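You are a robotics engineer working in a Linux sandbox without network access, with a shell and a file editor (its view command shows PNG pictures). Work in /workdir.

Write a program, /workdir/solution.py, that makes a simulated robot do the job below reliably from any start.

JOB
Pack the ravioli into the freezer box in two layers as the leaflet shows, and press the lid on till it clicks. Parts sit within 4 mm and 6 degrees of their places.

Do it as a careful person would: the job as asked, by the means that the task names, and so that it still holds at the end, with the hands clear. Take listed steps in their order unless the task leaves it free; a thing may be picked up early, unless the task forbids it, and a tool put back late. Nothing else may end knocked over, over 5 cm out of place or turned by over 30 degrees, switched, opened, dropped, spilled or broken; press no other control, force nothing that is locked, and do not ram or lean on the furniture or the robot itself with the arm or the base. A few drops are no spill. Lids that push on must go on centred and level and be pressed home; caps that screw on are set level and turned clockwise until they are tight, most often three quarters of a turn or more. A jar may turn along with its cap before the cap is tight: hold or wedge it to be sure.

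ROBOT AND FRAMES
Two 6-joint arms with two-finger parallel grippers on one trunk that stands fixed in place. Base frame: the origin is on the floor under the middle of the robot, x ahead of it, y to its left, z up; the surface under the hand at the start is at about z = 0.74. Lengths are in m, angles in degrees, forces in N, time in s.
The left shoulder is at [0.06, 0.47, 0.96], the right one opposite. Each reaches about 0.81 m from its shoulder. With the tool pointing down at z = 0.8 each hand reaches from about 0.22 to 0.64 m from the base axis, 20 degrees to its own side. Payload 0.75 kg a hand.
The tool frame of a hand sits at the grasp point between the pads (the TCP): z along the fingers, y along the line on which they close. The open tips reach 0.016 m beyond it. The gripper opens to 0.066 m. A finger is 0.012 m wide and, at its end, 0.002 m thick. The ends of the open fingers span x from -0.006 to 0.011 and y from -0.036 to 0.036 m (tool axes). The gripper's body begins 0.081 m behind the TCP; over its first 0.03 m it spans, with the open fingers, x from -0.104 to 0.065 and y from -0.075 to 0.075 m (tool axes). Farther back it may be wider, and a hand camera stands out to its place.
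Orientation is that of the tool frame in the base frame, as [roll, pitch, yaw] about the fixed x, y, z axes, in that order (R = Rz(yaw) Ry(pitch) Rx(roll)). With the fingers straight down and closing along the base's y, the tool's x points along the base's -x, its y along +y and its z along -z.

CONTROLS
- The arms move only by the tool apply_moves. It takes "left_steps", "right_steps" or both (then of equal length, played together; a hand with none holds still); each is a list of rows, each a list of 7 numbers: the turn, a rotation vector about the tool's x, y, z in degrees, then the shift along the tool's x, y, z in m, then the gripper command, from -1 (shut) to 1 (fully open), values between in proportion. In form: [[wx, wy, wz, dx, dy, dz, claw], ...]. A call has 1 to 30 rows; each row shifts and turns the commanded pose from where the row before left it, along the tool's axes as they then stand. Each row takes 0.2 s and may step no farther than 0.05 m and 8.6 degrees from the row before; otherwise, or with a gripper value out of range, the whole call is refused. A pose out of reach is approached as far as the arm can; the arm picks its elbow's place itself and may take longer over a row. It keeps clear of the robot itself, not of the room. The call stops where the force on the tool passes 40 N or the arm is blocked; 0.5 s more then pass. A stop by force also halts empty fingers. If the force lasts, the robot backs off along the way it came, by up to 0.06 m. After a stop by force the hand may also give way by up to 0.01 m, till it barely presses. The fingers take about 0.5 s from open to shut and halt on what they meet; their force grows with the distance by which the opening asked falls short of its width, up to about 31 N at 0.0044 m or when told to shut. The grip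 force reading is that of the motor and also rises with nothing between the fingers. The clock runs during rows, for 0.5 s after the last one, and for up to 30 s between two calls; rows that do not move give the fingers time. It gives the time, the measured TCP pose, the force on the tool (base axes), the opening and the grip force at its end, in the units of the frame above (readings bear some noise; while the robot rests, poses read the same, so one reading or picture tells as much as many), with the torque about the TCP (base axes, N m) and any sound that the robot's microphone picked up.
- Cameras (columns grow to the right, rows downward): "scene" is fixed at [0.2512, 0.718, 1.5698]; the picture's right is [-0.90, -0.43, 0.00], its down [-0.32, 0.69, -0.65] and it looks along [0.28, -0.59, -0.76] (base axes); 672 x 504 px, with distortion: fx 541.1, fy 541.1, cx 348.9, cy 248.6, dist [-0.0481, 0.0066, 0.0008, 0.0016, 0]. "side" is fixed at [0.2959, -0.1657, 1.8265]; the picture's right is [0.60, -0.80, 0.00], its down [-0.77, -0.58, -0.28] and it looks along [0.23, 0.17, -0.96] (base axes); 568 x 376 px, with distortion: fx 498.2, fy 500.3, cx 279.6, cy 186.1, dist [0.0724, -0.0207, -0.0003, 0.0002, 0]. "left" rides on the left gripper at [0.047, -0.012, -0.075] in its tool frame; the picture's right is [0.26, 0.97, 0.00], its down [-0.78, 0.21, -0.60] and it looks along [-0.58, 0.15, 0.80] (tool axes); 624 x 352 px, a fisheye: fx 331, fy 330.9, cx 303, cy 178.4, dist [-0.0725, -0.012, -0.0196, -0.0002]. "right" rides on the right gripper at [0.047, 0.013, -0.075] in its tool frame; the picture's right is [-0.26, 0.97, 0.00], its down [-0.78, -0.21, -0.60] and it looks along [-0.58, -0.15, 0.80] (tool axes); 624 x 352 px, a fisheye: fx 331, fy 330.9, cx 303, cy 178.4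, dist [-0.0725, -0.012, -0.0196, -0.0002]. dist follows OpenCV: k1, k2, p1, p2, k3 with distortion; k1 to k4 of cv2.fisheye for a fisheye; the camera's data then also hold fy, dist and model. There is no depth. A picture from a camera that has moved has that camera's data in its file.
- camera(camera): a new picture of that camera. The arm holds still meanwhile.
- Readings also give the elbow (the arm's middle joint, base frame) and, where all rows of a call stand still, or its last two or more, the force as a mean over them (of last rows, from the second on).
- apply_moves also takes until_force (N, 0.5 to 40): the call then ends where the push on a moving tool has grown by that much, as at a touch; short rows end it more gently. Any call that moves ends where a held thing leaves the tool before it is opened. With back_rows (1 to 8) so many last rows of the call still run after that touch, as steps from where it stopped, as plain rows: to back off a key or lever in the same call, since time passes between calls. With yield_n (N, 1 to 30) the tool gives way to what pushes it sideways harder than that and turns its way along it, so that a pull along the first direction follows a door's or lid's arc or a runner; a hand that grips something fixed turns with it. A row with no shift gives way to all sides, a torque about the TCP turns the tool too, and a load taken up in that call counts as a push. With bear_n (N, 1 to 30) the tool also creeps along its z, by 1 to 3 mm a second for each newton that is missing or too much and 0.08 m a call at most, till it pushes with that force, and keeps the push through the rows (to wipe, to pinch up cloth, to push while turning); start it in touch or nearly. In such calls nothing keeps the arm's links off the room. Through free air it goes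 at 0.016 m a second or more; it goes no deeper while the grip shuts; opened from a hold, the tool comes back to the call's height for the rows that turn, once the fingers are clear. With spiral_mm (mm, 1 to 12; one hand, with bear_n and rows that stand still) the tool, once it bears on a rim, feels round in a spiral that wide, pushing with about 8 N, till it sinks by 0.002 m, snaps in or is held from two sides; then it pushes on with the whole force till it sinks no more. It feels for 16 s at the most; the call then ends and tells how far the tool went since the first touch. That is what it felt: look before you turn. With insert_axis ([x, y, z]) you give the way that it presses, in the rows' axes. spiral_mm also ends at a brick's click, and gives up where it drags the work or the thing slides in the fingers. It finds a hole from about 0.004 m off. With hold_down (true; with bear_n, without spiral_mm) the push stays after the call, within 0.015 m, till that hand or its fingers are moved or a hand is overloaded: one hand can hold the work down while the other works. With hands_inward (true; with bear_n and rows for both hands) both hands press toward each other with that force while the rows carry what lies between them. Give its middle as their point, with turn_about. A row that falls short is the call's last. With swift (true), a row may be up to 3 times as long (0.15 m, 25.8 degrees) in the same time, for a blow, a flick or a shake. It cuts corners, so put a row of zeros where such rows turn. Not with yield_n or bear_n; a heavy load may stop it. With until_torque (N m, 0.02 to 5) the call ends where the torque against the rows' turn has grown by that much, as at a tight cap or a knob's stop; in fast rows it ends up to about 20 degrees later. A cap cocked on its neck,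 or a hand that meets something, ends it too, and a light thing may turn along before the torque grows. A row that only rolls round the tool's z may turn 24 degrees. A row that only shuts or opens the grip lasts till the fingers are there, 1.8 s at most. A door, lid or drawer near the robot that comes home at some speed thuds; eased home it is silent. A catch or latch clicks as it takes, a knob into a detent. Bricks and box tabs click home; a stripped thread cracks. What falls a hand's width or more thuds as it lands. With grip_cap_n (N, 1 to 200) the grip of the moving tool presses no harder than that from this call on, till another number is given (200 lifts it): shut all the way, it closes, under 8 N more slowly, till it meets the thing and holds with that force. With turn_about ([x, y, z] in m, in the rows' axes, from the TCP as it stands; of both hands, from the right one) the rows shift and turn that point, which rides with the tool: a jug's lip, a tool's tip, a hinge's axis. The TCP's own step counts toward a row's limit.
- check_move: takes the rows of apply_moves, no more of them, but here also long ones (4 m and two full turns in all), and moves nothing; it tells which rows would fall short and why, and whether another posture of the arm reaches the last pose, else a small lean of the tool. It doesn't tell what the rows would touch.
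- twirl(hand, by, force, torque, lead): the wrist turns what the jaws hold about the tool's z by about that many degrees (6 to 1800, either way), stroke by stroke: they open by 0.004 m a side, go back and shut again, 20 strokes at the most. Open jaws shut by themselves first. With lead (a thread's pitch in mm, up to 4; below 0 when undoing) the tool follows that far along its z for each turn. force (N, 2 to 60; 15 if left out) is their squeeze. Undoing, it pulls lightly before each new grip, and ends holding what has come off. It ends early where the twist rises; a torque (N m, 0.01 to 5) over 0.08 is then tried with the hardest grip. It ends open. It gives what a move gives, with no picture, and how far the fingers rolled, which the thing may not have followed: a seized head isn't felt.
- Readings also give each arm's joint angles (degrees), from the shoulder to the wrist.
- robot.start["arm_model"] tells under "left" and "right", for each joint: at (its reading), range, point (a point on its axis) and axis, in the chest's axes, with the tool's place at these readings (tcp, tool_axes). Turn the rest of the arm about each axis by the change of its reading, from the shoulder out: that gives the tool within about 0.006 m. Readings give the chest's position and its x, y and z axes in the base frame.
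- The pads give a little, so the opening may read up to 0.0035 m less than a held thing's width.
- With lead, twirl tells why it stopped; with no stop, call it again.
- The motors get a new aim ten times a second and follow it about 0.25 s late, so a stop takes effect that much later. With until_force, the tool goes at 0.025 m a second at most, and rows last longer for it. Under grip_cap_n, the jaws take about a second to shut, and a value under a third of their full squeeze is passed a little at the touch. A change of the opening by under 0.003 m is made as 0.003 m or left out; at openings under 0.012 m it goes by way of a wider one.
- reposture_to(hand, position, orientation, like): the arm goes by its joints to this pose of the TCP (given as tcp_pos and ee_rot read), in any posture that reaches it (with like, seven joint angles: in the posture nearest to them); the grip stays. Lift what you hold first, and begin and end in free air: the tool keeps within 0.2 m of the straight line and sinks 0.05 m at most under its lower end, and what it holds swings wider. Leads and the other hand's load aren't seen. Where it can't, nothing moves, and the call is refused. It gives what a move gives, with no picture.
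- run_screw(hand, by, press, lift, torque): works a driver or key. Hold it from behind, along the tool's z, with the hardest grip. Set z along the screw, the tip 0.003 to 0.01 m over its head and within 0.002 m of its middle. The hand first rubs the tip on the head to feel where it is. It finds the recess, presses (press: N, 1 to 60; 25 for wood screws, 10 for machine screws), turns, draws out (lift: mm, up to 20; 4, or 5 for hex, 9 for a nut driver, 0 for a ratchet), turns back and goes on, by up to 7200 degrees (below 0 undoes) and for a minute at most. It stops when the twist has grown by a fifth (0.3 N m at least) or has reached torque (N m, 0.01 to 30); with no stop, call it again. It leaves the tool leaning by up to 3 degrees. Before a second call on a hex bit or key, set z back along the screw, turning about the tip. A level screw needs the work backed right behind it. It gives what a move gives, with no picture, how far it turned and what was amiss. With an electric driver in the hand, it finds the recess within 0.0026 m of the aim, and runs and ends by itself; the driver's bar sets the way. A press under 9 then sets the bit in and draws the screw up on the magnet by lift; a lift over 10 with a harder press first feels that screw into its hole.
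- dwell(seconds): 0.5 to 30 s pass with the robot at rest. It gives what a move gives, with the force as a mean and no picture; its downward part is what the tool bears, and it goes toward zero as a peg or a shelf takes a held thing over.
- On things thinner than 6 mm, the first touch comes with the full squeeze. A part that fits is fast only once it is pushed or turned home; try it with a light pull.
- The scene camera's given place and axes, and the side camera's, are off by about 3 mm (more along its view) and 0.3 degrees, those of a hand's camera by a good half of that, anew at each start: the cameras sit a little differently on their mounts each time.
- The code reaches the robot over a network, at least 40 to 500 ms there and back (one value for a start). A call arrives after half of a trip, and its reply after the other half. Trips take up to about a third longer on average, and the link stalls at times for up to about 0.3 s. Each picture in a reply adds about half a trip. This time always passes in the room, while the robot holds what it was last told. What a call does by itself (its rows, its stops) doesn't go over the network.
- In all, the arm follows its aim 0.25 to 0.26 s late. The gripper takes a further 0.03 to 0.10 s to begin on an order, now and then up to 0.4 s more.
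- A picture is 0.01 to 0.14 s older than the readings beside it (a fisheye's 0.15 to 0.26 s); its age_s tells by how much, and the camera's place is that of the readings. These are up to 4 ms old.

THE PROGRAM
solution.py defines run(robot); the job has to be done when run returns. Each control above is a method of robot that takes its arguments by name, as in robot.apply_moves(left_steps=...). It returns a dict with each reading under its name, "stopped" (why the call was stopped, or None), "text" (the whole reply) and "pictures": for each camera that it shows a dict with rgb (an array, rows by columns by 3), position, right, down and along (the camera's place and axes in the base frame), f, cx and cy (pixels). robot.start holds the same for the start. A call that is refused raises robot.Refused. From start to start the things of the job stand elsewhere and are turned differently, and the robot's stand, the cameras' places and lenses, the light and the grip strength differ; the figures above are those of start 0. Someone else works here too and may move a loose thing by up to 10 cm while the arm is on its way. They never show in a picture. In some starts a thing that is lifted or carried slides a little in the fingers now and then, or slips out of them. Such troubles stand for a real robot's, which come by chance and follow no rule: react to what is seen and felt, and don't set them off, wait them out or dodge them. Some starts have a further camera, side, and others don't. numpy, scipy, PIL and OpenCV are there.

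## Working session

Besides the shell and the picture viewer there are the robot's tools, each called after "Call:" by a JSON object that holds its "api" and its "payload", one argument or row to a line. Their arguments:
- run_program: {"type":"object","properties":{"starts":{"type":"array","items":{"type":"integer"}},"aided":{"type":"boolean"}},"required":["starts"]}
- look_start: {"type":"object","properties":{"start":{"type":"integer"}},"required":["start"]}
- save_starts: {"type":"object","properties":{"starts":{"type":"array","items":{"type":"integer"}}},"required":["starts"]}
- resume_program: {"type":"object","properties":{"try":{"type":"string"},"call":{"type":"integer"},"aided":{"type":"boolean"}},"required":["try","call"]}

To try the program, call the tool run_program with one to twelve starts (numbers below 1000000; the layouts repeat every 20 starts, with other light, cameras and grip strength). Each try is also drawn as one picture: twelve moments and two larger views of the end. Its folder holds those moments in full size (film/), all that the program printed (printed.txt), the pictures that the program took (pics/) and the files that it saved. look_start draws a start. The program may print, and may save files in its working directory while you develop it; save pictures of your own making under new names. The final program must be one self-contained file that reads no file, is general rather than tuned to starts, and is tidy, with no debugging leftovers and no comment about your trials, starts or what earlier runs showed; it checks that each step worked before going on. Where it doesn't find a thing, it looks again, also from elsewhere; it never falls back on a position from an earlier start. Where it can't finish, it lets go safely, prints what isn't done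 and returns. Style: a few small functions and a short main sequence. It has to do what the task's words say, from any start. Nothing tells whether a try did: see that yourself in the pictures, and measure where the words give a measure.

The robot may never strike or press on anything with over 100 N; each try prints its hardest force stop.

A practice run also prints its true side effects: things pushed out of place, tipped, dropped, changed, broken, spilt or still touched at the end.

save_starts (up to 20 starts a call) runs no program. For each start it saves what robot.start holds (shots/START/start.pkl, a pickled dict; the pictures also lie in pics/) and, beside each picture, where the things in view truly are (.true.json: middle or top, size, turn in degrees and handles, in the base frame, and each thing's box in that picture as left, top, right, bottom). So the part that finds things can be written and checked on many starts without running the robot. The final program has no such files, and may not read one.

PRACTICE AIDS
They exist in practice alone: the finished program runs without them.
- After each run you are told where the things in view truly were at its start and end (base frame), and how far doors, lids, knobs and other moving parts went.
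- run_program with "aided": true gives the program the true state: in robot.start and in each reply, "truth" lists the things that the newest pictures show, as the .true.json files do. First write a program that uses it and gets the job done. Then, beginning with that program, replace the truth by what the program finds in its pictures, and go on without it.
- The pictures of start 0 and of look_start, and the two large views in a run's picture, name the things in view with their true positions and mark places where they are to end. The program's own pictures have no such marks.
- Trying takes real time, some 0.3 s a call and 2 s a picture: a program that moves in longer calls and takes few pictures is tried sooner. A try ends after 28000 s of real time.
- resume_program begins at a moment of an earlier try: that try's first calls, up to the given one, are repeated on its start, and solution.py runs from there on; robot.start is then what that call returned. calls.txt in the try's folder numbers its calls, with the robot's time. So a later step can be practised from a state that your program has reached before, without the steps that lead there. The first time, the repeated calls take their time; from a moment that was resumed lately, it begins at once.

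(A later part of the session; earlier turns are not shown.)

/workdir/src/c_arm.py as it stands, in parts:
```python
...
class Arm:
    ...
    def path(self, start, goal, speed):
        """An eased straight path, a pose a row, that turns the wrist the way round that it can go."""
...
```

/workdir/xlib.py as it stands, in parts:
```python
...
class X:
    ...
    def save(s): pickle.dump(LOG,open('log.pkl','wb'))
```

Call:
{"api": "run_program", "payload": {
  "starts": [224,225,226,227,228,229,230,231,232,233,234,235]
}}

```text
start 224: the program ran to its end; ended at 1566 s after 799 calls; force stops 0; side effects: none; picture: runs/036_start224/film.png
truly, at the start (base frame, m): freezer box middle [0.525, -0.05, 0.779], turned -90.0 degrees; long divider middle [0.35, -0.05, 0.763], turned -90.0 degrees; short divider middle [0.395, 0.028, 0.763], turned -90.0 degrees; short divider middle [0.395, -0.128, 0.763], turned -90.0 degrees; box shelf middle [0.355, -0.302, 0.765], turned -96.0 degrees; orange raviolo middle [0.366, 0.397, 0.758], turned -66.0 degrees; orange raviolo middle [0.352, 0.224, 0.761], turned -7.0 degrees; orange raviolo middle [0.536, 0.384, 0.761], turned 26.0 degrees; orange raviolo middle [0.6, 0.121, 0.761], turned -29.0 degrees; orange raviolo middle [0.369, 0.292, 0.761], turned 82.0 degrees; orange raviolo middle [0.627, 0.355, 0.761], turned 79.0 degrees; green raviolo middle [0.513, 0.267, 0.761], turned -178.0 degrees; pink raviolo middle [0.382, 0.149, 0.761], turned 136.0 degrees; green raviolo middle [0.6, 0.198, 0.761], turned -51.0 degrees; green raviolo middle [0.483, 0.105, 0.761], turned 59.0 degrees; pink raviolo middle [0.442, 0.264, 0.761], turned 60.0 degrees
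truly, at the end (base frame, m): freezer box middle [0.558, -0.347, 0.779], turned -89.0 degrees; short divider middle [0.558, -0.378, 0.767], turned -179.0 degrees; box shelf middle [0.557, -0.347, 0.791], turned -89.0 degrees; orange raviolo middle [0.591, -0.409, 0.765], turned -77.0 degrees; orange raviolo middle [0.526, -0.41, 0.765], turned 158.0 degrees; orange raviolo middle [0.524, -0.347, 0.765], turned 155.0 degrees; orange raviolo middle [0.59, -0.347, 0.765], turned -44.0 degrees; orange raviolo middle [0.523, -0.284, 0.765], turned 45.0 degrees; orange raviolo middle [0.587, -0.283, 0.765], turned -36.0 degrees; green raviolo middle [0.587, -0.286, 0.79], turned 104.0 degrees; pink raviolo middle [0.526, -0.348, 0.79], turned -133.0 degrees; green raviolo middle [0.525, -0.287, 0.79], turned -25.0 degrees; green raviolo middle [0.589, -0.407, 0.79], turned 2.0 degrees; pink raviolo middle [0.589, -0.346, 0.79], turned 30.0 degrees; green raviolo middle [0.528, -0.409, 0.79], turned 121.0 degrees; freezer box lid middle [0.558, -0.347, 0.812], turned -89.0 degrees
the orange raviolo is off its place
the pink raviolo is off its place
the green raviolo is off its place
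the green raviolo is off its place
The box is packed and its lid has clicked.

start 225: the program ran to its end; ended at 1241 s after 726 calls; force stops 0; side effects: none; picture: runs/036_start225/film.png
truly, at the start (base frame, m): freezer box middle [0.459, -0.087, 0.779], turned 78.0 degrees; long divider middle [0.3, -0.05, 0.763], turned -90.0 degrees; short divider middle [0.345, 0.028, 0.763], turned -90.0 degrees; short divider middle [0.345, -0.128, 0.763], turned -90.0 degrees; box shelf middle [0.347, -0.31, 0.765], turned -88.0 degrees; orange raviolo middle [0.283, 0.308, 0.761], turned 160.0 degrees; orange raviolo middle [0.392, 0.311, 0.761], turned 13.0 degrees; orange raviolo middle [0.56, 0.423, 0.749], turned 121.0 degrees; orange raviolo middle [0.557, 0.093, 0.761], turned 72.0 degrees; orange raviolo middle [0.474, 0.274, 0.761], turned -66.0 degrees; orange raviolo middle [0.632, 0.221, 0.749], turned 7.0 degrees; green raviolo middle [0.315, 0.22, 0.761], turned -135.0 degrees; pink raviolo middle [0.396, 0.119, 0.761], turned -26.0 degrees; green raviolo middle [0.55, 0.198, 0.761], turned -51.0 degrees; green raviolo middle [0.285, 0.104, 0.761], turned -23.0 degrees; pink raviolo middle [0.462, 0.385, 0.761], turned 143.0 degrees
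truly, at the end (base frame, m): freezer box middle [0.485, -0.365, 0.779], turned 88.0 degrees; long divider middle [0.485, -0.365, 0.767], turned -92.0 degrees; short divider middle [0.486, -0.334, 0.767], turned 178.0 degrees; short divider middle [0.483, -0.396, 0.767], turned 178.0 degrees; box shelf middle [0.485, -0.365, 0.791], turned -92.0 degrees; orange raviolo middle [0.514, -0.427, 0.765], turned 88.0 degrees; orange raviolo middle [0.453, -0.363, 0.765], turned 38.0 degrees; orange raviolo middle [0.45, -0.426, 0.765], turned -125.0 degrees; orange raviolo middle [0.519, -0.303, 0.765], turned 47.0 degrees; orange raviolo middle [0.515, -0.366, 0.765], turned -107.0 degrees; orange raviolo middle [0.454, -0.303, 0.765], turned -39.0 degrees; green raviolo middle [0.451, -0.424, 0.79], turned -53.0 degrees; pink raviolo middle [0.453, -0.364, 0.79], turned 3.0 degrees; green raviolo middle [0.517, -0.305, 0.79], turned -37.0 degrees; green raviolo middle [0.512, -0.426, 0.79], turned -92.0 degrees; pink raviolo middle [0.513, -0.366, 0.79], turned 158.0 degrees
the orange raviolo is off its place
The box is packed and its lid has clicked.

start 226: the program ran to its end; ended at 1393 s after 708 calls; force stops 0; side effects: none; picture: runs/036_start226/film.png
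truly, at the start (base frame, m): freezer box middle [0.462, -0.011, 0.779], turned -135.0 degrees; long divider middle [0.288, 0.01, 0.763], turned -90.0 degrees; short divider middle [0.334, 0.088, 0.763], turned -90.0 degrees; short divider middle [0.333, -0.068, 0.763], turned -90.0 degrees; box shelf middle [0.334, -0.25, 0.765], turned -88.0 degrees; orange raviolo middle [0.387, 0.333, 0.761], turned 0.0 degrees; orange raviolo middle [0.462, 0.252, 0.761], turned 101.0 degrees; orange raviolo middle [0.623, 0.442, 0.749], turned 101.0 degrees; orange raviolo middle [0.552, 0.15, 0.761], turned -76.0 degrees; orange raviolo middle [0.428, 0.409, 0.761], turned -54.0 degrees; orange raviolo middle [0.633, 0.336, 0.749], turned 65.0 degrees; green raviolo middle [0.303, 0.411, 0.761], turned 163.0 degrees; pink raviolo middle [0.278, 0.146, 0.761], turned 107.0 degrees; green raviolo middle [0.54, 0.256, 0.761], turned -51.0 degrees; green raviolo middle [0.463, 0.18, 0.761], turned -18.0 degrees; pink raviolo middle [0.316, 0.222, 0.761], turned -83.0 degrees
truly, at the end (base frame, m): freezer box middle [0.497, -0.278, 0.779], turned -90.0 degrees; long divider middle [0.496, -0.278, 0.767], turned -90.0 degrees; short divider middle [0.496, -0.247, 0.767], turned 180.0 degrees; box shelf middle [0.496, -0.277, 0.791], turned -90.0 degrees; orange raviolo middle [0.529, -0.278, 0.765], turned -40.0 degrees; orange raviolo middle [0.528, -0.341, 0.765], turned 46.0 degrees; orange raviolo middle [0.465, -0.215, 0.765], turned 33.0 degrees; orange raviolo middle [0.464, -0.34, 0.765], turned -41.0 degrees; orange raviolo middle [0.529, -0.216, 0.765], turned 58.0 degrees; green raviolo middle [0.527, -0.341, 0.79], turned 130.0 degrees; pink raviolo middle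 [0.465, -0.278, 0.79], turned 85.0 degrees; green raviolo middle [0.528, -0.217, 0.79], turned -53.0 degrees; green raviolo middle [0.464, -0.34, 0.79], turned 35.0 degrees; pink raviolo middle [0.528, -0.277, 0.79], turned -90.0 degrees; green raviolo middle [0.466, -0.217, 0.79], turned -7.0 degrees; freezer box lid middle [0.497, -0.278, 0.812], turned -91.0 degrees
the orange raviolo is off its place
The box is packed and its lid has clicked.

start 227: the program ran to its end; ended at 1277 s after 674 calls; force stops 0; side effects: none; picture: runs/036_start227/film.png
truly, at the start (base frame, m): freezer box middle [0.47, -0.093, 0.779], turned -90.0 degrees; long divider middle [0.295, -0.095, 0.763], turned -90.0 degrees; short divider middle [0.34, -0.016, 0.763], turned -90.0 degrees; short divider middle [0.341, -0.172, 0.763], turned -90.0 degrees; box shelf middle [0.344, -0.354, 0.765], turned -88.0 degrees; orange raviolo middle [0.412, 0.226, 0.761], turned 102.0 degrees; orange raviolo middle [0.39, 0.151, 0.761], turned -50.0 degrees; orange raviolo middle [0.621, 0.297, 0.749], turned -77.0 degrees; orange raviolo middle [0.56, 0.068, 0.761], turned 75.0 degrees; orange raviolo middle [0.317, 0.311, 0.761], turned 6.0 degrees; orange raviolo middle [0.642, 0.188, 0.749], turned -74.0 degrees; green raviolo middle [0.466, 0.151, 0.761], turned -9.0 degrees; pink raviolo middle [0.39, 0.074, 0.761], turned -26.0 degrees; green raviolo middle [0.543, 0.155, 0.761], turned -50.0 degrees; green raviolo middle [0.467, 0.078, 0.761], turned -17.0 degrees; pink raviolo middle [0.34, 0.23, 0.761], turned -117.0 degrees
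truly, at the end (base frame, m): freezer box middle [0.5, -0.39, 0.779], turned -90.0 degrees; long divider middle [0.499, -0.39, 0.767], turned -90.0 degrees; short divider middle [0.499, -0.359, 0.767], turned 180.0 degrees; short divider middle [0.499, -0.422, 0.767], turned 180.0 degrees; box shelf middle [0.499, -0.39, 0.791], turned -90.0 degrees; orange raviolo middle [0.466, -0.33, 0.765], turned -78.0 degrees; orange raviolo middle [0.532, -0.453, 0.765], turned -128.0 degrees; orange raviolo middle [0.466, -0.391, 0.765], turned 60.0 degrees; orange raviolo middle [0.467, -0.453, 0.765], turned 125.0 degrees; orange raviolo middle [0.532, -0.327, 0.765], turned -64.0 degrees; green raviolo middle [0.53, -0.329, 0.79], turned 11.0 degrees; pink raviolo middle [0.468, -0.391, 0.79], turned 9.0 degrees; green raviolo middle [0.467, -0.329, 0.79], turned -92.0 degrees; green raviolo middle [0.468, -0.452, 0.79], turned 52.0 degrees; pink raviolo middle [0.53, -0.39, 0.79], turned -139.0 degrees; freezer box lid middle [0.5, -0.39, 0.812], turned -90.0 degrees
the orange raviolo is off its place
The box is packed and its lid has clicked.

start 228: the program ran to its end; ended at 1448 s after 712 calls; force stops 0; side effects: none; picture: runs/036_start228/film.png
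truly, at the start (base frame, m): freezer box middle [0.475, -0.081, 0.779], turned 22.0 degrees; long divider middle [0.3, -0.05, 0.763], turned -90.0 degrees; short divider middle [0.345, 0.028, 0.763], turned -90.0 degrees; short divider middle [0.345, -0.128, 0.763], turned -90.0 degrees; box shelf middle [0.347, -0.31, 0.765], turned -88.0 degrees; orange raviolo middle [0.4, 0.215, 0.761], turned -53.0 degrees; orange raviolo middle [0.303, 0.198, 0.761], turned -109.0 degrees; orange raviolo middle [0.49, 0.447, 0.749], turned 1.0 degrees; orange raviolo middle [0.301, 0.124, 0.761], turned 100.0 degrees; orange raviolo middle [0.28, 0.273, 0.761], turned -166.0 degrees; orange raviolo middle [0.513, 0.317, 0.761], turned -132.0 degrees; green raviolo middle [0.473, 0.195, 0.761], turned -9.0 degrees; pink raviolo middle [0.396, 0.119, 0.761], turned -26.0 degrees; green raviolo middle [0.615, 0.204, 0.749], turned 18.0 degrees; green raviolo middle [0.473, 0.121, 0.761], turned -17.0 degrees; pink raviolo middle [0.39, 0.385, 0.761], turned 59.0 degrees
truly, at the end (base frame, m): freezer box middle [0.507, -0.348, 0.779], turned 89.0 degrees; long divider middle [0.507, -0.349, 0.767], turned -91.0 degrees; short divider middle [0.507, -0.318, 0.767], turned 180.0 degrees; short divider middle [0.506, -0.38, 0.767], turned 179.0 degrees; box shelf middle [0.506, -0.349, 0.791], turned -91.0 degrees; orange raviolo middle [0.475, -0.411, 0.765], turned -59.0 degrees; orange raviolo middle [0.474, -0.35, 0.765], turned -6.0 degrees; orange raviolo middle [0.537, -0.348, 0.765], turned 66.0 degrees; orange raviolo middle [0.537, -0.412, 0.765], turned 106.0 degrees; orange raviolo middle [0.539, -0.287, 0.765], turned -134.0 degrees; green raviolo middle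 [0.537, -0.287, 0.79], turned -1.0 degrees; pink raviolo middle [0.475, -0.348, 0.79], turned 35.0 degrees; green raviolo middle [0.474, -0.288, 0.79], turned -19.0 degrees; green raviolo middle [0.476, -0.41, 0.79], turned 78.0 degrees; pink raviolo middle [0.537, -0.348, 0.79], turned 94.0 degrees; green raviolo middle [0.538, -0.409, 0.79], turned 102.0 degrees
the long divider does not go down
The box is packed and its lid has clicked.

start 229: the program ran to its end; ended at 1623 s after 762 calls; force stops 0; side effects: none; picture: runs/036_start229/film.png
truly, at the start (base frame, m): freezer box middle [0.525, 0.0, 0.779], turned -90.0 degrees; long divider middle [0.35, 0.0, 0.763], turned -90.0 degrees; short divider middle [0.395, 0.078, 0.763], turned -90.0 degrees; short divider middle [0.395, -0.078, 0.763], turned -90.0 degrees; box shelf middle [0.397, -0.26, 0.765], turned -88.0 degrees; orange raviolo middle [0.451, 0.395, 0.761], turned 85.0 degrees; orange raviolo middle [0.306, 0.146, 0.757], turned -97.0 degrees; orange raviolo middle [0.585, 0.473, 0.749], turned -13.0 degrees; orange raviolo middle [0.599, 0.145, 0.761], turned 9.0 degrees; orange raviolo middle [0.435, 0.26, 0.761], turned 143.0 degrees; orange raviolo middle [0.681, 0.263, 0.749], turned 152.0 degrees; green raviolo middle [0.356, 0.219, 0.761], turned 149.0 degrees; pink raviolo middle [0.446, 0.169, 0.761], turned -26.0 degrees; green raviolo middle [0.6, 0.248, 0.761], turned -51.0 degrees; green raviolo middle [0.523, 0.171, 0.761], turned -17.0 degrees; pink raviolo middle [0.341, 0.357, 0.761], turned -117.0 degrees
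truly, at the end (base frame, m): freezer box middle [0.574, -0.296, 0.779], turned -91.0 degrees; long divider middle [0.573, -0.297, 0.767], turned -91.0 degrees; short divider middle [0.573, -0.266, 0.767], turned 179.0 degrees; box shelf middle [0.574, -0.296, 0.791], turned -91.0 degrees; orange raviolo middle [0.541, -0.296, 0.765], turned 171.0 degrees; orange raviolo middle [0.54, -0.359, 0.765], turned -28.0 degrees; orange raviolo middle [0.605, -0.359, 0.765], turned -40.0 degrees; orange raviolo middle [0.605, -0.296, 0.765], turned 107.0 degrees; orange raviolo middle [0.607, -0.234, 0.765], turned 94.0 degrees; green raviolo middle [0.541, -0.357, 0.79], turned -149.0 degrees; pink raviolo middle [0.604, -0.296, 0.79], turned -42.0 degrees; green raviolo middle [0.604, -0.236, 0.79], turned -126.0 degrees; green raviolo middle [0.603, -0.358, 0.79], turned -85.0 degrees; pink raviolo middle [0.541, -0.296, 0.79], turned -90.0 degrees; green raviolo middle [0.542, -0.234, 0.79], turned -67.0 degrees; freezer box lid middle [0.574, -0.296, 0.812], turned -91.0 degrees
the orange raviolo is off its place
the orange raviolo is off its place
the orange raviolo is off its place
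the green raviolo is off its place
The box is packed and its lid has clicked.

start 230: the program ran to its end; ended at 1395 s after 771 calls; force stops 0; side effects: none; picture: runs/036_start230/film.png
truly, at the start (base frame, m): freezer box middle [0.544, 0.045, 0.779], turned -94.0 degrees; long divider middle [0.391, 0.063, 0.763], turned -91.0 degrees; short divider middle [0.436, 0.141, 0.763], turned -91.0 degrees; short divider middle [0.435, -0.015, 0.763], turned -91.0 degrees; box shelf middle [0.435, -0.197, 0.765], turned -89.0 degrees; orange raviolo middle [0.371, 0.363, 0.761], turned -103.0 degrees; orange raviolo middle [0.387, 0.434, 0.761], turned -162.0 degrees; orange raviolo middle [0.581, 0.419, 0.761], turned -4.0 degrees; orange raviolo middle [0.642, 0.231, 0.761], turned -30.0 degrees; orange raviolo middle [0.446, 0.289, 0.761], turned -25.0 degrees; orange raviolo middle [0.734, 0.502, 0.749], turned 45.0 degrees; green raviolo middle [0.563, 0.347, 0.761], turned -93.0 degrees; pink raviolo middle [0.379, 0.208, 0.761], turned -77.0 degrees; green raviolo middle [0.643, 0.308, 0.761], turned -51.0 degrees; green raviolo middle [0.566, 0.232, 0.761], turned -18.0 degrees; pink raviolo middle [0.464, 0.487, 0.761], turned -115.0 degrees
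truly, at the end (base frame, m): freezer box middle [0.586, -0.242, 0.779], turned -92.0 degrees; long divider middle [0.586, -0.242, 0.767], turned -92.0 degrees; short divider middle [0.586, -0.211, 0.767], turned 178.0 degrees; short divider middle [0.584, -0.273, 0.767], turned 178.0 degrees; box shelf middle [0.587, -0.241, 0.791], turned -92.0 degrees; orange raviolo middle [0.616, -0.305, 0.765], turned 158.0 degrees; orange raviolo middle [0.555, -0.177, 0.765], turned -174.0 degrees; orange raviolo middle [0.619, -0.243, 0.765], turned -46.0 degrees; orange raviolo middle [0.552, -0.304, 0.765], turned 72.0 degrees; orange raviolo middle [0.619, -0.18, 0.765], turned -36.0 degrees; orange raviolo middle [0.554, -0.24, 0.765], turned 50.0 degrees; green raviolo middle [0.619, -0.181, 0.79], turned -173.0 degrees; pink raviolo middle [0.554, -0.242, 0.79], turned -60.0 degrees; green raviolo middle [0.557, -0.179, 0.79], turned -41.0 degrees; green raviolo middle [0.551, -0.304, 0.79], turned 93.0 degrees; pink raviolo middle [0.62, -0.242, 0.79], turned 103.0 degrees
the pink raviolo is off its place
the green raviolo is off its place
the green raviolo is off its place
The box is packed and its lid has clicked.

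start 231: the program ran to its end; ended at 901 s after 472 calls; force stops 0; side effects: none; picture: runs/036_start231/film.png
truly, at the start (base frame, m): freezer box middle [0.485, -0.028, 0.779], turned 178.0 degrees; long divider middle [0.3, -0.05, 0.763], turned -90.0 degrees; short divider middle [0.345, 0.028, 0.763], turned -90.0 degrees; short divider middle [0.345, -0.128, 0.763], turned -90.0 degrees; box shelf middle [0.347, -0.31, 0.765], turned -88.0 degrees; orange raviolo middle [0.271, 0.297, 0.761], turned 91.0 degrees; orange raviolo middle [0.467, 0.271, 0.761], turned 119.0 degrees; orange raviolo middle [0.479, 0.425, 0.749], turned -76.0 degrees; orange raviolo middle [0.55, 0.121, 0.761], turned -29.0 degrees; orange raviolo middle [0.318, 0.213, 0.761], turned -83.0 degrees; orange raviolo middle [0.63, 0.269, 0.749], turned 109.0 degrees; green raviolo middle [0.461, 0.164, 0.761], turned 87.0 degrees; pink raviolo middle [0.292, 0.113, 0.761], turned -4.0 degrees; green raviolo middle [0.55, 0.198, 0.761], turned -51.0 degrees; green raviolo middle [0.388, 0.158, 0.761], turned 13.0 degrees; pink raviolo middle [0.355, 0.379, 0.761], turned 163.0 degrees
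truly, at the end (base frame, m): freezer box middle [0.496, -0.342, 0.779], turned 91.0 degrees; long divider middle [0.496, -0.342, 0.767], turned -89.0 degrees; short divider middle [0.497, -0.373, 0.767], turned -179.0 degrees; short divider middle [0.495, -0.311, 0.767], turned -179.0 degrees; box shelf middle [0.347, -0.31, 0.765], turned -88.0 degrees; orange raviolo middle [0.271, 0.297, 0.761], turned 91.0 degrees; orange raviolo middle [0.464, -0.342, 0.765], turned 161.0 degrees; orange raviolo middle [0.527, -0.341, 0.765], turned -37.0 degrees; orange raviolo middle [0.529, -0.403, 0.765], turned -76.0 degrees; orange raviolo middle [0.461, -0.281, 0.765], turned -59.0 degrees; orange raviolo middle [0.464, -0.405, 0.765], turned -173.0 degrees; green raviolo middle [0.461, 0.164, 0.761], turned 87.0 degrees; pink raviolo middle [0.292, 0.113, 0.761], turned -4.0 degrees; green raviolo middle [0.55, 0.198, 0.761], turned -51.0 degrees; green raviolo middle [0.388, 0.158, 0.761], turned 13.0 degrees; pink raviolo middle [0.355, 0.379, 0.761], turned 163.0 degrees
the orange raviolo slipped out of the fingers
the orange raviolo is off its place
the orange raviolo is off its place
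the orange raviolo was not found
the orange raviolo was not found
the orange raviolo was not found
the orange raviolo was not found
the orange raviolo was not found
the orange raviolo was not found
Not done: orange raviolo, orange raviolo, shelf, pink raviolo, pink raviolo, green raviolo, green raviolo, green raviolo, green raviolo, lid

start 232: the program ran to its end; ended at 1272 s after 691 calls; force stops 0; side effects: none; picture: runs/036_start232/film.png
truly, at the start (base frame, m): freezer box middle [0.525, -0.1, 0.779], turned -90.0 degrees; long divider middle [0.35, -0.1, 0.763], turned -90.0 degrees; short divider middle [0.395, -0.022, 0.763], turned -90.0 degrees; short divider middle [0.395, -0.178, 0.763], turned -90.0 degrees; box shelf middle [0.397, -0.36, 0.765], turned -88.0 degrees; orange raviolo middle [0.431, 0.189, 0.761], turned 132.0 degrees; orange raviolo middle [0.361, 0.315, 0.761], turned 97.0 degrees; orange raviolo middle [0.543, 0.363, 0.749], turned -78.0 degrees; orange raviolo middle [0.6, 0.07, 0.761], turned -29.0 degrees; orange raviolo middle [0.524, 0.224, 0.761], turned -66.0 degrees; orange raviolo middle [0.69, 0.31, 0.749], turned -137.0 degrees; green raviolo middle [0.449, 0.296, 0.761], turned 36.0 degrees; pink raviolo middle [0.404, 0.097, 0.761], turned -158.0 degrees; green raviolo middle [0.616, 0.157, 0.761], turned 95.0 degrees; green raviolo middle [0.514, 0.057, 0.761], turned 37.0 degrees; pink raviolo middle [0.355, 0.189, 0.761], turned 19.0 degrees
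truly, at the end (base frame, m): freezer box middle [0.547, -0.397, 0.779], turned -90.0 degrees; long divider middle [0.547, -0.397, 0.767], turned -90.0 degrees; short divider middle [0.546, -0.366, 0.767], turned -180.0 degrees; short divider middle [0.547, -0.429, 0.767], turned -180.0 degrees; box shelf middle [0.546, -0.397, 0.791], turned -90.0 degrees; orange raviolo middle [0.514, -0.398, 0.765], turned -168.0 degrees; orange raviolo middle [0.515, -0.46, 0.765], turned -126.0 degrees; orange raviolo middle [0.514, -0.335, 0.765], turned -31.0 degrees; orange raviolo middle [0.578, -0.336, 0.765], turned -17.0 degrees; orange raviolo middle [0.578, -0.398, 0.765], turned -96.0 degrees; orange raviolo middle [0.578, -0.459, 0.765], turned 160.0 degrees; green raviolo middle [0.576, -0.335, 0.79], turned 125.0 degrees; pink raviolo middle [0.578, -0.396, 0.79], turned -164.0 degrees; green raviolo middle [0.514, -0.337, 0.79], turned 53.0 degrees; green raviolo middle [0.517, -0.459, 0.79], turned 125.0 degrees; pink raviolo middle [0.516, -0.398, 0.79], turned 12.0 degrees
the orange raviolo is not where it was
the pink raviolo is off its place
the green raviolo is off its place
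The box is packed and its lid has clicked.

start 233: the program ran to its end; ended at 1332 s after 755 calls; force stops 0; side effects: none; picture: runs/036_start233/film.png
truly, at the start (base frame, m): freezer box middle [0.475, -0.1, 0.779], turned -90.0 degrees; long divider middle [0.3, -0.1, 0.763], turned -90.0 degrees; short divider middle [0.345, -0.022, 0.763], turned -90.0 degrees; short divider middle [0.345, -0.178, 0.763], turned -90.0 degrees; box shelf middle [0.347, -0.36, 0.765], turned -88.0 degrees; orange raviolo middle [0.269, 0.206, 0.761], turned 49.0 degrees; orange raviolo middle [0.298, 0.128, 0.761], turned -56.0 degrees; orange raviolo middle [0.531, 0.37, 0.749], turned -10.0 degrees; orange raviolo middle [0.55, 0.048, 0.761], turned 28.0 degrees; orange raviolo middle [0.307, 0.292, 0.761], turned -129.0 degrees; orange raviolo middle [0.648, 0.194, 0.749], turned 110.0 degrees; green raviolo middle [0.449, 0.199, 0.761], turned 15.0 degrees; pink raviolo middle [0.445, 0.074, 0.761], turned -75.0 degrees; green raviolo middle [0.528, 0.125, 0.761], turned 95.0 degrees; green raviolo middle [0.271, 0.044, 0.761], turned 41.0 degrees; pink raviolo middle [0.392, 0.274, 0.761], turned 48.0 degrees
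truly, at the end (base frame, m): freezer box middle [0.51, -0.389, 0.779], turned -90.0 degrees; long divider middle [0.509, -0.389, 0.767], turned -90.0 degrees; short divider middle [0.51, -0.358, 0.767], turned 180.0 degrees; short divider middle [0.509, -0.421, 0.767], turned 180.0 degrees; box shelf middle [0.509, -0.389, 0.791], turned -90.0 degrees; orange raviolo middle [0.478, -0.451, 0.765], turned 71.0 degrees; orange raviolo middle [0.541, -0.326, 0.765], turned -20.0 degrees; orange raviolo middle [0.476, -0.326, 0.765], turned 23.0 degrees; orange raviolo middle [0.541, -0.388, 0.765], turned -18.0 degrees; orange raviolo middle [0.54, -0.452, 0.765], turned -170.0 degrees; orange raviolo middle [0.477, -0.388, 0.765], turned 110.0 degrees; pink raviolo middle [0.478, -0.389, 0.79], turned -40.0 degrees; green raviolo middle [0.54, -0.449, 0.79], turned 64.0 degrees; green raviolo middle [0.478, -0.329, 0.79], turned -8.0 degrees; pink raviolo middle [0.539, -0.39, 0.79], turned 27.0 degrees; green raviolo middle [0.477, -0.45, 0.79], turned -96.0 degrees
the short divider is off its place
the orange raviolo is off its place
The box is packed and its lid has clicked.

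start 234: the program ran to its end; ended at 1211 s after 717 calls; force stops 0; side effects: none; picture: runs/036_start234/film.png
truly, at the start (base frame, m): freezer box middle [0.475, -0.1, 0.779], turned -90.0 degrees; long divider middle [0.3, -0.1, 0.763], turned -90.0 degrees; short divider middle [0.345, -0.022, 0.763], turned -90.0 degrees; short divider middle [0.345, -0.178, 0.763], turned -90.0 degrees; box shelf middle [0.347, -0.36, 0.765], turned -88.0 degrees; orange raviolo middle [0.292, 0.297, 0.761], turned 22.0 degrees; orange raviolo middle [0.39, 0.329, 0.761], turned -45.0 degrees; orange raviolo middle [0.54, 0.398, 0.749], turned 50.0 degrees; orange raviolo middle [0.55, 0.07, 0.761], turned -29.0 degrees; orange raviolo middle [0.472, 0.239, 0.761], turned 122.0 degrees; orange raviolo middle [0.649, 0.22, 0.749], turned -74.0 degrees; green raviolo middle [0.419, 0.156, 0.761], turned 58.0 degrees; pink raviolo middle [0.415, 0.05, 0.761], turned -9.0 degrees; green raviolo middle [0.55, 0.148, 0.761], turned -51.0 degrees; green raviolo middle [0.303, 0.086, 0.761], turned -54.0 degrees; pink raviolo middle [0.281, 0.181, 0.761], turned -50.0 degrees
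truly, at the end (base frame, m): freezer box middle [0.503, -0.392, 0.779], turned -91.0 degrees; long divider middle [0.503, -0.393, 0.767], turned -91.0 degrees; short divider middle [0.504, -0.361, 0.767], turned 179.0 degrees; short divider middle [0.502, -0.424, 0.767], turned 179.0 degrees; box shelf middle [0.504, -0.392, 0.791], turned -91.0 degrees; orange raviolo middle [0.468, -0.455, 0.765], turned 72.0 degrees; orange raviolo middle [0.534, -0.457, 0.765], turned -42.0 degrees; orange raviolo middle [0.472, -0.33, 0.765], turned 28.0 degrees; orange raviolo middle [0.469, -0.393, 0.765], turned -18.0 degrees; orange raviolo middle [0.537, -0.332, 0.765], turned -90.0 degrees; green raviolo middle [0.533, -0.456, 0.79], turned 28.0 degrees; pink raviolo middle [0.534, -0.394, 0.79], turned -38.0 degrees; green raviolo middle [0.534, -0.333, 0.79], turned -41.0 degrees; green raviolo middle [0.473, -0.331, 0.79], turned -70.0 degrees; pink raviolo middle [0.471, -0.393, 0.79], turned -57.0 degrees; green raviolo middle [0.47, -0.454, 0.79], turned 23.0 degrees
the pink raviolo is not where it was
the green raviolo is off its place
The box is packed and its lid has clicked.

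start 235: the program ran to its end; ended at 1372 s after 741 calls; force stops 0; side effects: none; picture: runs/036_start235/film.png
truly, at the start (base frame, m): freezer box middle [0.54, 0.003, 0.779], turned -179.0 degrees; long divider middle [0.35, -0.05, 0.763], turned -90.0 degrees; short divider middle [0.395, 0.028, 0.763], turned -90.0 degrees; short divider middle [0.395, -0.128, 0.763], turned -90.0 degrees; box shelf middle [0.397, -0.31, 0.765], turned -88.0 degrees; orange raviolo middle [0.338, 0.196, 0.761], turned 110.0 degrees; orange raviolo middle [0.327, 0.3, 0.761], turned 31.0 degrees; orange raviolo middle [0.525, 0.372, 0.761], turned 49.0 degrees; orange raviolo middle [0.6, 0.12, 0.761], turned -29.0 degrees; orange raviolo middle [0.524, 0.274, 0.761], turned -66.0 degrees; orange raviolo middle [0.658, 0.274, 0.755], turned -104.0 degrees; green raviolo middle [0.523, 0.195, 0.761], turned -9.0 degrees; pink raviolo middle [0.446, 0.119, 0.761], turned -26.0 degrees; green raviolo middle [0.6, 0.198, 0.761], turned -51.0 degrees; green raviolo middle [0.523, 0.121, 0.761], turned -17.0 degrees; pink raviolo middle [0.433, 0.341, 0.761], turned 23.0 degrees
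truly, at the end (base frame, m): freezer box middle [0.535, -0.341, 0.779], turned 91.0 degrees; long divider middle [0.535, -0.342, 0.767], turned -89.0 degrees; short divider middle [0.536, -0.372, 0.767], turned -179.0 degrees; short divider middle [0.533, -0.31, 0.767], turned -179.0 degrees; box shelf middle [0.535, -0.341, 0.791], turned -89.0 degrees; orange raviolo middle [0.565, -0.277, 0.765], turned 88.0 degrees; orange raviolo middle [0.501, -0.279, 0.765], turned 10.0 degrees; orange raviolo middle [0.567, -0.402, 0.765], turned 49.0 degrees; orange raviolo middle [0.565, -0.34, 0.765], turned -59.0 degrees; orange raviolo middle [0.503, -0.341, 0.765], turned -18.0 degrees; orange raviolo middle [0.505, -0.404, 0.765], turned -6.0 degrees; green raviolo middle [0.505, -0.404, 0.79], turned 94.0 degrees; pink raviolo middle [0.565, -0.34, 0.79], turned -46.0 degrees; green raviolo middle [0.566, -0.401, 0.79], turned -128.0 degrees; green raviolo middle [0.562, -0.279, 0.79], turned 8.0 degrees; pink raviolo middle [0.504, -0.342, 0.79], turned 122.0 degrees
the orange raviolo is off its place
the green raviolo is off its place
The box is packed and its lid has clicked.
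```

```bash
cd /workdir && cat chk.py && cat > end036.txt <<'E'
224:B 558 -347 779 -89;S 558 -378 767 -179;H 557 -347 791 -89;o 591 -409 765;o 526 -410 765;o 524 -347 765;o 590 -347 765;o 523 -284 765;o 587 -283 765;g 587 -286 790;p 526 -348 790;g 525 -287 790;g 589 -407 790;p 589 -346 790;g 528 -409 790;D 558 -347 812 -89
225:B 485 -365 779 88;L 485 -365 767 -92;S 486 -334 767 178;S 483 -396 767 178;H 485 -365 791 -92;o 514 -427 765;o 453 -363 765;o 450 -426 765;o 519 -303 765;o 515 -366 765;o 454 -303 765;g 451 -424 790;p 453 -364 790;g 517 -305 790;g 512 -426 790;p 513 -366 790
226:B 497 -278 779 -90;L 496 -278 767 -90;S 496 -247 767 180;H 496 -277 791 -90;o 529 -278 765;o 528 -341 765;o 465 -215 765;o 464 -340 765;o 529 -216 765;g 527 -341 790;p 465 -278 790;g 528 -217 790;g 464 -340 790;p 528 -277 790;g 466 -217 790;D 497 -278 812 -91
227:B 500 -390 779 -90;L 499 -390 767 -90;S 499 -359 767 180;S 499 -422 767 180;H 499 -390 791 -90;o 466 -330 765;o 532 -453 765;o 466 -391 765;o 467 -453 765;o 532 -327 765;g 530 -329 790;p 468 -391 790;g 467 -329 790;g 468 -452 790;p 530 -390 790;D 500 -390 812 -90
228:B 507 -348 779 89;L 507 -349 767 -91;S 507 -318 767 180;S 506 -380 767 179;H 506 -349 791 -91;o 475 -411 765;o 474 -350 765;o 537 -348 765;o 537 -412 765;o 539 -287 765;g 537 -287 790;p 475 -348 790;g 474 -288 790;g 476 -410 790;p 537 -348 790;g 538 -409 790
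229:B 574 -296 779 -91;L 573 -297 767 -91;S 573 -266 767 179;H 574 -296 791 -91;o 541 -296 765;o 540 -359 765;o 605 -359 765;o 605 -296 765;o 607 -234 765;g 541 -357 790;p 604 -296 790;g 604 -236 790;g 603 -358 790;p 541 -296 790;g 542 -234 790;D 574 -296 812 -91
230:B 586 -242 779 -92;L 586 -242 767 -92;S 586 -211 767 178;S 584 -273 767 178;H 587 -241 791 -92;o 616 -305 765;o 555 -177 765;o 619 -243 765;o 552 -304 765;o 619 -180 765;o 554 -240 765;g 619 -181 790;p 554 -242 790;g 557 -179 790;g 551 -304 790;p 620 -242 790
231:B 496 -342 779 91;L 496 -342 767 -89;S 497 -373 767 -179;S 495 -311 767 -179;o 464 -342 765;o 527 -341 765;o 529 -403 765;o 461 -281 765;o 464 -405 765
232:B 547 -397 779 -90;L 547 -397 767 -90;S 546 -366 767 -180;S 547 -429 767 -180;H 546 -397 791 -90;o 514 -398 765;o 515 -460 765;o 514 -335 765;o 578 -336 765;o 578 -398 765;o 578 -459 765;g 576 -335 790;p 578 -396 790;g 514 -337 790;g 517 -459 790;p 516 -398 790
233:B 510 -389 779 -90;L 509 -389 767 -90;S 510 -358 767 180;S 509 -421 767 180;H 509 -389 791 -90;o 478 -451 765;o 541 -326 765;o 476 -326 765;o 541 -388 765;o 540 -452 765;o 477 -388 765;p 478 -389 790;g 540 -449 790;g 478 -329 790;p 539 -390 790;g 477 -450 790
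234:B 503 -392 779 -91;L 503 -393 767 -91;S 504 -361 767 179;S 502 -424 767 179;H 504 -392 791 -91;o 468 -455 765;o 534 -457 765;o 472 -330 765;o 469 -393 765;o 537 -332 765;g 533 -456 790;p 534 -394 790;g 534 -333 790;g 473 -331 790;p 471 -393 790;g 470 -454 790
235:B 535 -341 779 91;L 535 -342 767 -89;S 536 -372 767 -179;S 533 -310 767 -179;H 535 -341 791 -89;o 565 -277 765;o 501 -279 765;o 567 -402 765;o 565 -340 765;o 503 -341 765;o 505 -404 765;g 505 -404 790;p 565 -340 790;g 566 -401 790;g 562 -279 790;p 504 -342 790
E
python3 chk.py end036.txt; tail -135 runs/036_start231/calls.txt | awk '{printf "%s%s ",$1,($4=="camera"?"c":"")}'; ls runs/036_start231/pics/*.png | tail -66 | xargs -n1 basename | tr '\n' ' '
```

```text
import numpy as np, sys
# compact end truth: B box, L long, S short, H shelf, o/g/p ravioli, D lid;  x y z [yaw] in mm
def check(name, text):
    items=[s.split() for s in text.split(';')]
    B=[i for i in items if i[0]=='B'][0]; c=np.array(B[1:3],float); 
    yaws=[float(i[4]) for i in items if i[0] in 'BLH']; yaw=float(B[4])
    yaw+=np.mean([(y-yaw+90)%180-90 for y in yaws]); a=np.radians(yaw); R=np.array([[np.cos(a),-np.sin(a)],[np.sin(a),np.cos(a)]])
    out=[];worst=0;ang=0;zs=0
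    for i in items:
        p=(np.array(i[1:3],float)-c)@R; k=i[0]
        if k=='B': continue
        P={'L':[(0,0)],'H':[(0,0)],'D':[(0,0)],'S':[(31,0),(-31,0)],'o':[(x,y) for x in(0,62,-62) for y in(32,-32)],'p':[(0,31.2),(0,-31.2)],'g':[(x,y) for x in(61.3,-61.3) for y in(31.2,-31.2)]}[k]
        d=min(np.linalg.norm(p-q) for q in P); worst=max(worst,d); out.append(f'{k}{d:.1f}')
        zs=max(zs,abs(float(i[3])-{'L':767,'S':767,'H':791,'D':812,'o':765,'p':790,'g':790}[k]))
        if len(i)>4: ang=max(ang,abs((float(i[4])-yaw-(90 if k=='S' else 0)+90)%180-90))
    print(name,' '.join(out),f'| worst {worst:.1f} mm, {ang:.1f} deg, dz {zs:.0f}')
for line in open(sys.argv[1]):
    if line.strip(): check(*line.strip().split(':'))
224 S0.5 H1.0 o0.6 o1.2 o2.1 o0.6 o2.5 o2.4 g1.4 p0.9 g1.0 g1.5 p0.5 g0.2 D0.0 | worst 2.5 mm, 0.0 deg, dz 0
225 L0.0 S0.1 S0.9 H0.0 o1.4 o0.9 o0.9 o1.2 o2.0 o1.6 g1.4 p0.8 g1.3 g2.4 p3.2 | worst 3.2 mm, 0.0 deg, dz 0
226 L1.0 S1.0 H1.4 o0.0 o1.4 o1.0 o1.0 o0.0 g2.1 p0.8 g0.4 g1.9 p1.0 g0.4 D0.0 | worst 2.1 mm, 1.0 deg, dz 0
227 L1.0 S1.0 S1.4 H1.0 o2.8 o1.0 o2.2 o1.4 o1.0 g1.2 p1.3 g1.8 g1.1 p1.2 D0.0 | worst 2.8 mm, 0.0 deg, dz 0
228 L1.0 S1.1 S1.1 H1.4 o1.9 o2.7 o2.1 o1.7 o1.2 g2.3 p1.0 g3.4 g1.8 p1.3 g1.2 | worst 3.4 mm, 1.0 deg, dz 0
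229 L1.4 S1.8 H0.0 o1.1 o1.8 o0.5 o1.1 o0.6 g0.8 p1.3 g2.4 g1.1 p1.9 g1.9 D0.0 | worst 2.4 mm, 0.0 deg, dz 0
230 L0.0 S1.1 S0.9 H1.4 o0.2 o2.3 o1.0 o1.2 o1.6 o0.9 g0.9 p1.4 g0.6 g2.5 p3.0 | worst 3.0 mm, 0.0 deg, dz 0
231 L0.0 S0.5 S0.5 o0.6 o1.1 o0.4 o2.0 o1.2 | worst 2.0 mm, 0.0 deg, dz 0
232 L0.0 S1.0 S1.0 H1.0 o1.4 o1.0 o1.0 o1.4 o1.4 o1.0 g2.3 p1.0 g2.2 g1.4 p1.0 | worst 2.3 mm, 0.0 deg, dz 0
233 L1.0 S0.0 S1.4 H1.0 o0.0 o1.4 o2.2 o1.4 o2.2 o1.4 p0.8 g1.8 g1.5 p2.4 g1.8 | worst 2.4 mm, 0.0 deg, dz 0
234 L1.0 S0.5 S1.1 H1.0 o2.5 o2.5 o0.6 o2.5 o1.7 g2.2 p1.5 g2.2 g0.8 p1.7 g1.5 | worst 2.5 mm, 0.0 deg, dz 0
235 L1.0 S0.5 S1.5 H0.0 o1.7 o1.1 o1.2 o2.0 o0.6 o1.0 g1.2 p1.3 g1.5 g3.1 p0.5 | worst 3.1 mm, 0.0 deg, dz 0
338 339c 340 341c 342 343 344 345 346 347 348 349c 350 351 352 353 354 355c 356 357c 358 359c 360 361 362c 363 364 365 366c 367 368c 369 370 371 372 373 374 375 376c 377 378 379c 380 381c 382 383c 384 385c 386 387c 388 389c 390 391c 392 393 394c 395 396c 397 398c 399 400c 401 402c 403 404c 405 406c 407 408 409c 410 411c 412 413c 414 415c 416 417c 418 419c 420 421c 422 423 424c 425 426c 427 428c 429 430c 431 432c 433 434c 435 436c 437 438 439c 440 441c 442 443c 444 445c 446 447c 448 449c 450 451c 452 453 454c 455 456c 457 458c 459 460c 461 462c 463 464c 465 466c 467 468 469 470 471 472 329_right.png 332_right.png 334_right.png 337_right.png 343_right.png 345_right.png 353_right.png 356_left.png 358_left.png 360_left.png 363_left.png 368_left.png 376_right.png 379_right.png 387_right.png 389_right.png 397_right.png 403_right.png 405_right.png 408_right.png 411_right.png 415_right.png 417_right.png 425_right.png 428_right.png 431_right.png 433_right.png 435_right.png 437_right.png 439_right.png 441_right.png 444_right.png 446_right.png 448_right.png 451_right.png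 453_right.png 455_right.png 457_right.png 460_right.png 462_right.png 464_right.png 466_right.png 468_right.png 470_right.png 472_right.png 476_right.png 478_right.png 480_right.png 482_right.png 484_right.png 486_right.png 488_right.png 491_right.png 493_right.png 495_right.png 498_right.png 500_right.png 502_right.png 504_right.png 507_right.png 509_right.png 511_right.png 513_right.png 515_right.png 517_right.png 519_right.png 
```

```bash
cd /workdir && cat > sheet.py <<'E'
import glob,os,sys
from PIL import Image, ImageDraw
def picmap(run):
    calls=[int(l.split()[0]) for l in open(f'runs/{run}/calls.txt') if l.strip().endswith('camera')]
    pics=sorted([p for p in glob.glob(f'runs/{run}/pics/*.png') if not os.path.basename(p).startswith('000')],key=lambda p:int(os.path.basename(p).split('_')[0]))
    assert len(calls)==len(pics),(len(calls),len(pics))
    return dict(zip(calls,pics))
if __name__=='__main__':
    mp=picmap(sys.argv[1]); sel=[int(a) for a in sys.argv[2:]]; m=None
    for i,c in enumerate(sel):
        im=Image.open(mp[c]).convert('RGB'); W,H=im.size
        if m is None: m=Image.new('RGB',(W*3,H*((len(sel)+2)//3)))
        ImageDraw.Draw(im).text((4,4),f'{c} {os.path.basename(mp[c])}',fill=(255,0,0)); m.paste(im,((i%3)*W,(i//3)*H))
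    m.save('/tmp/a.png')
E
python3 sheet.py 036_start231 341 349 355 357 359 362 366 368 376 379 381 383 385 387 389
```

```text
(no output)
```

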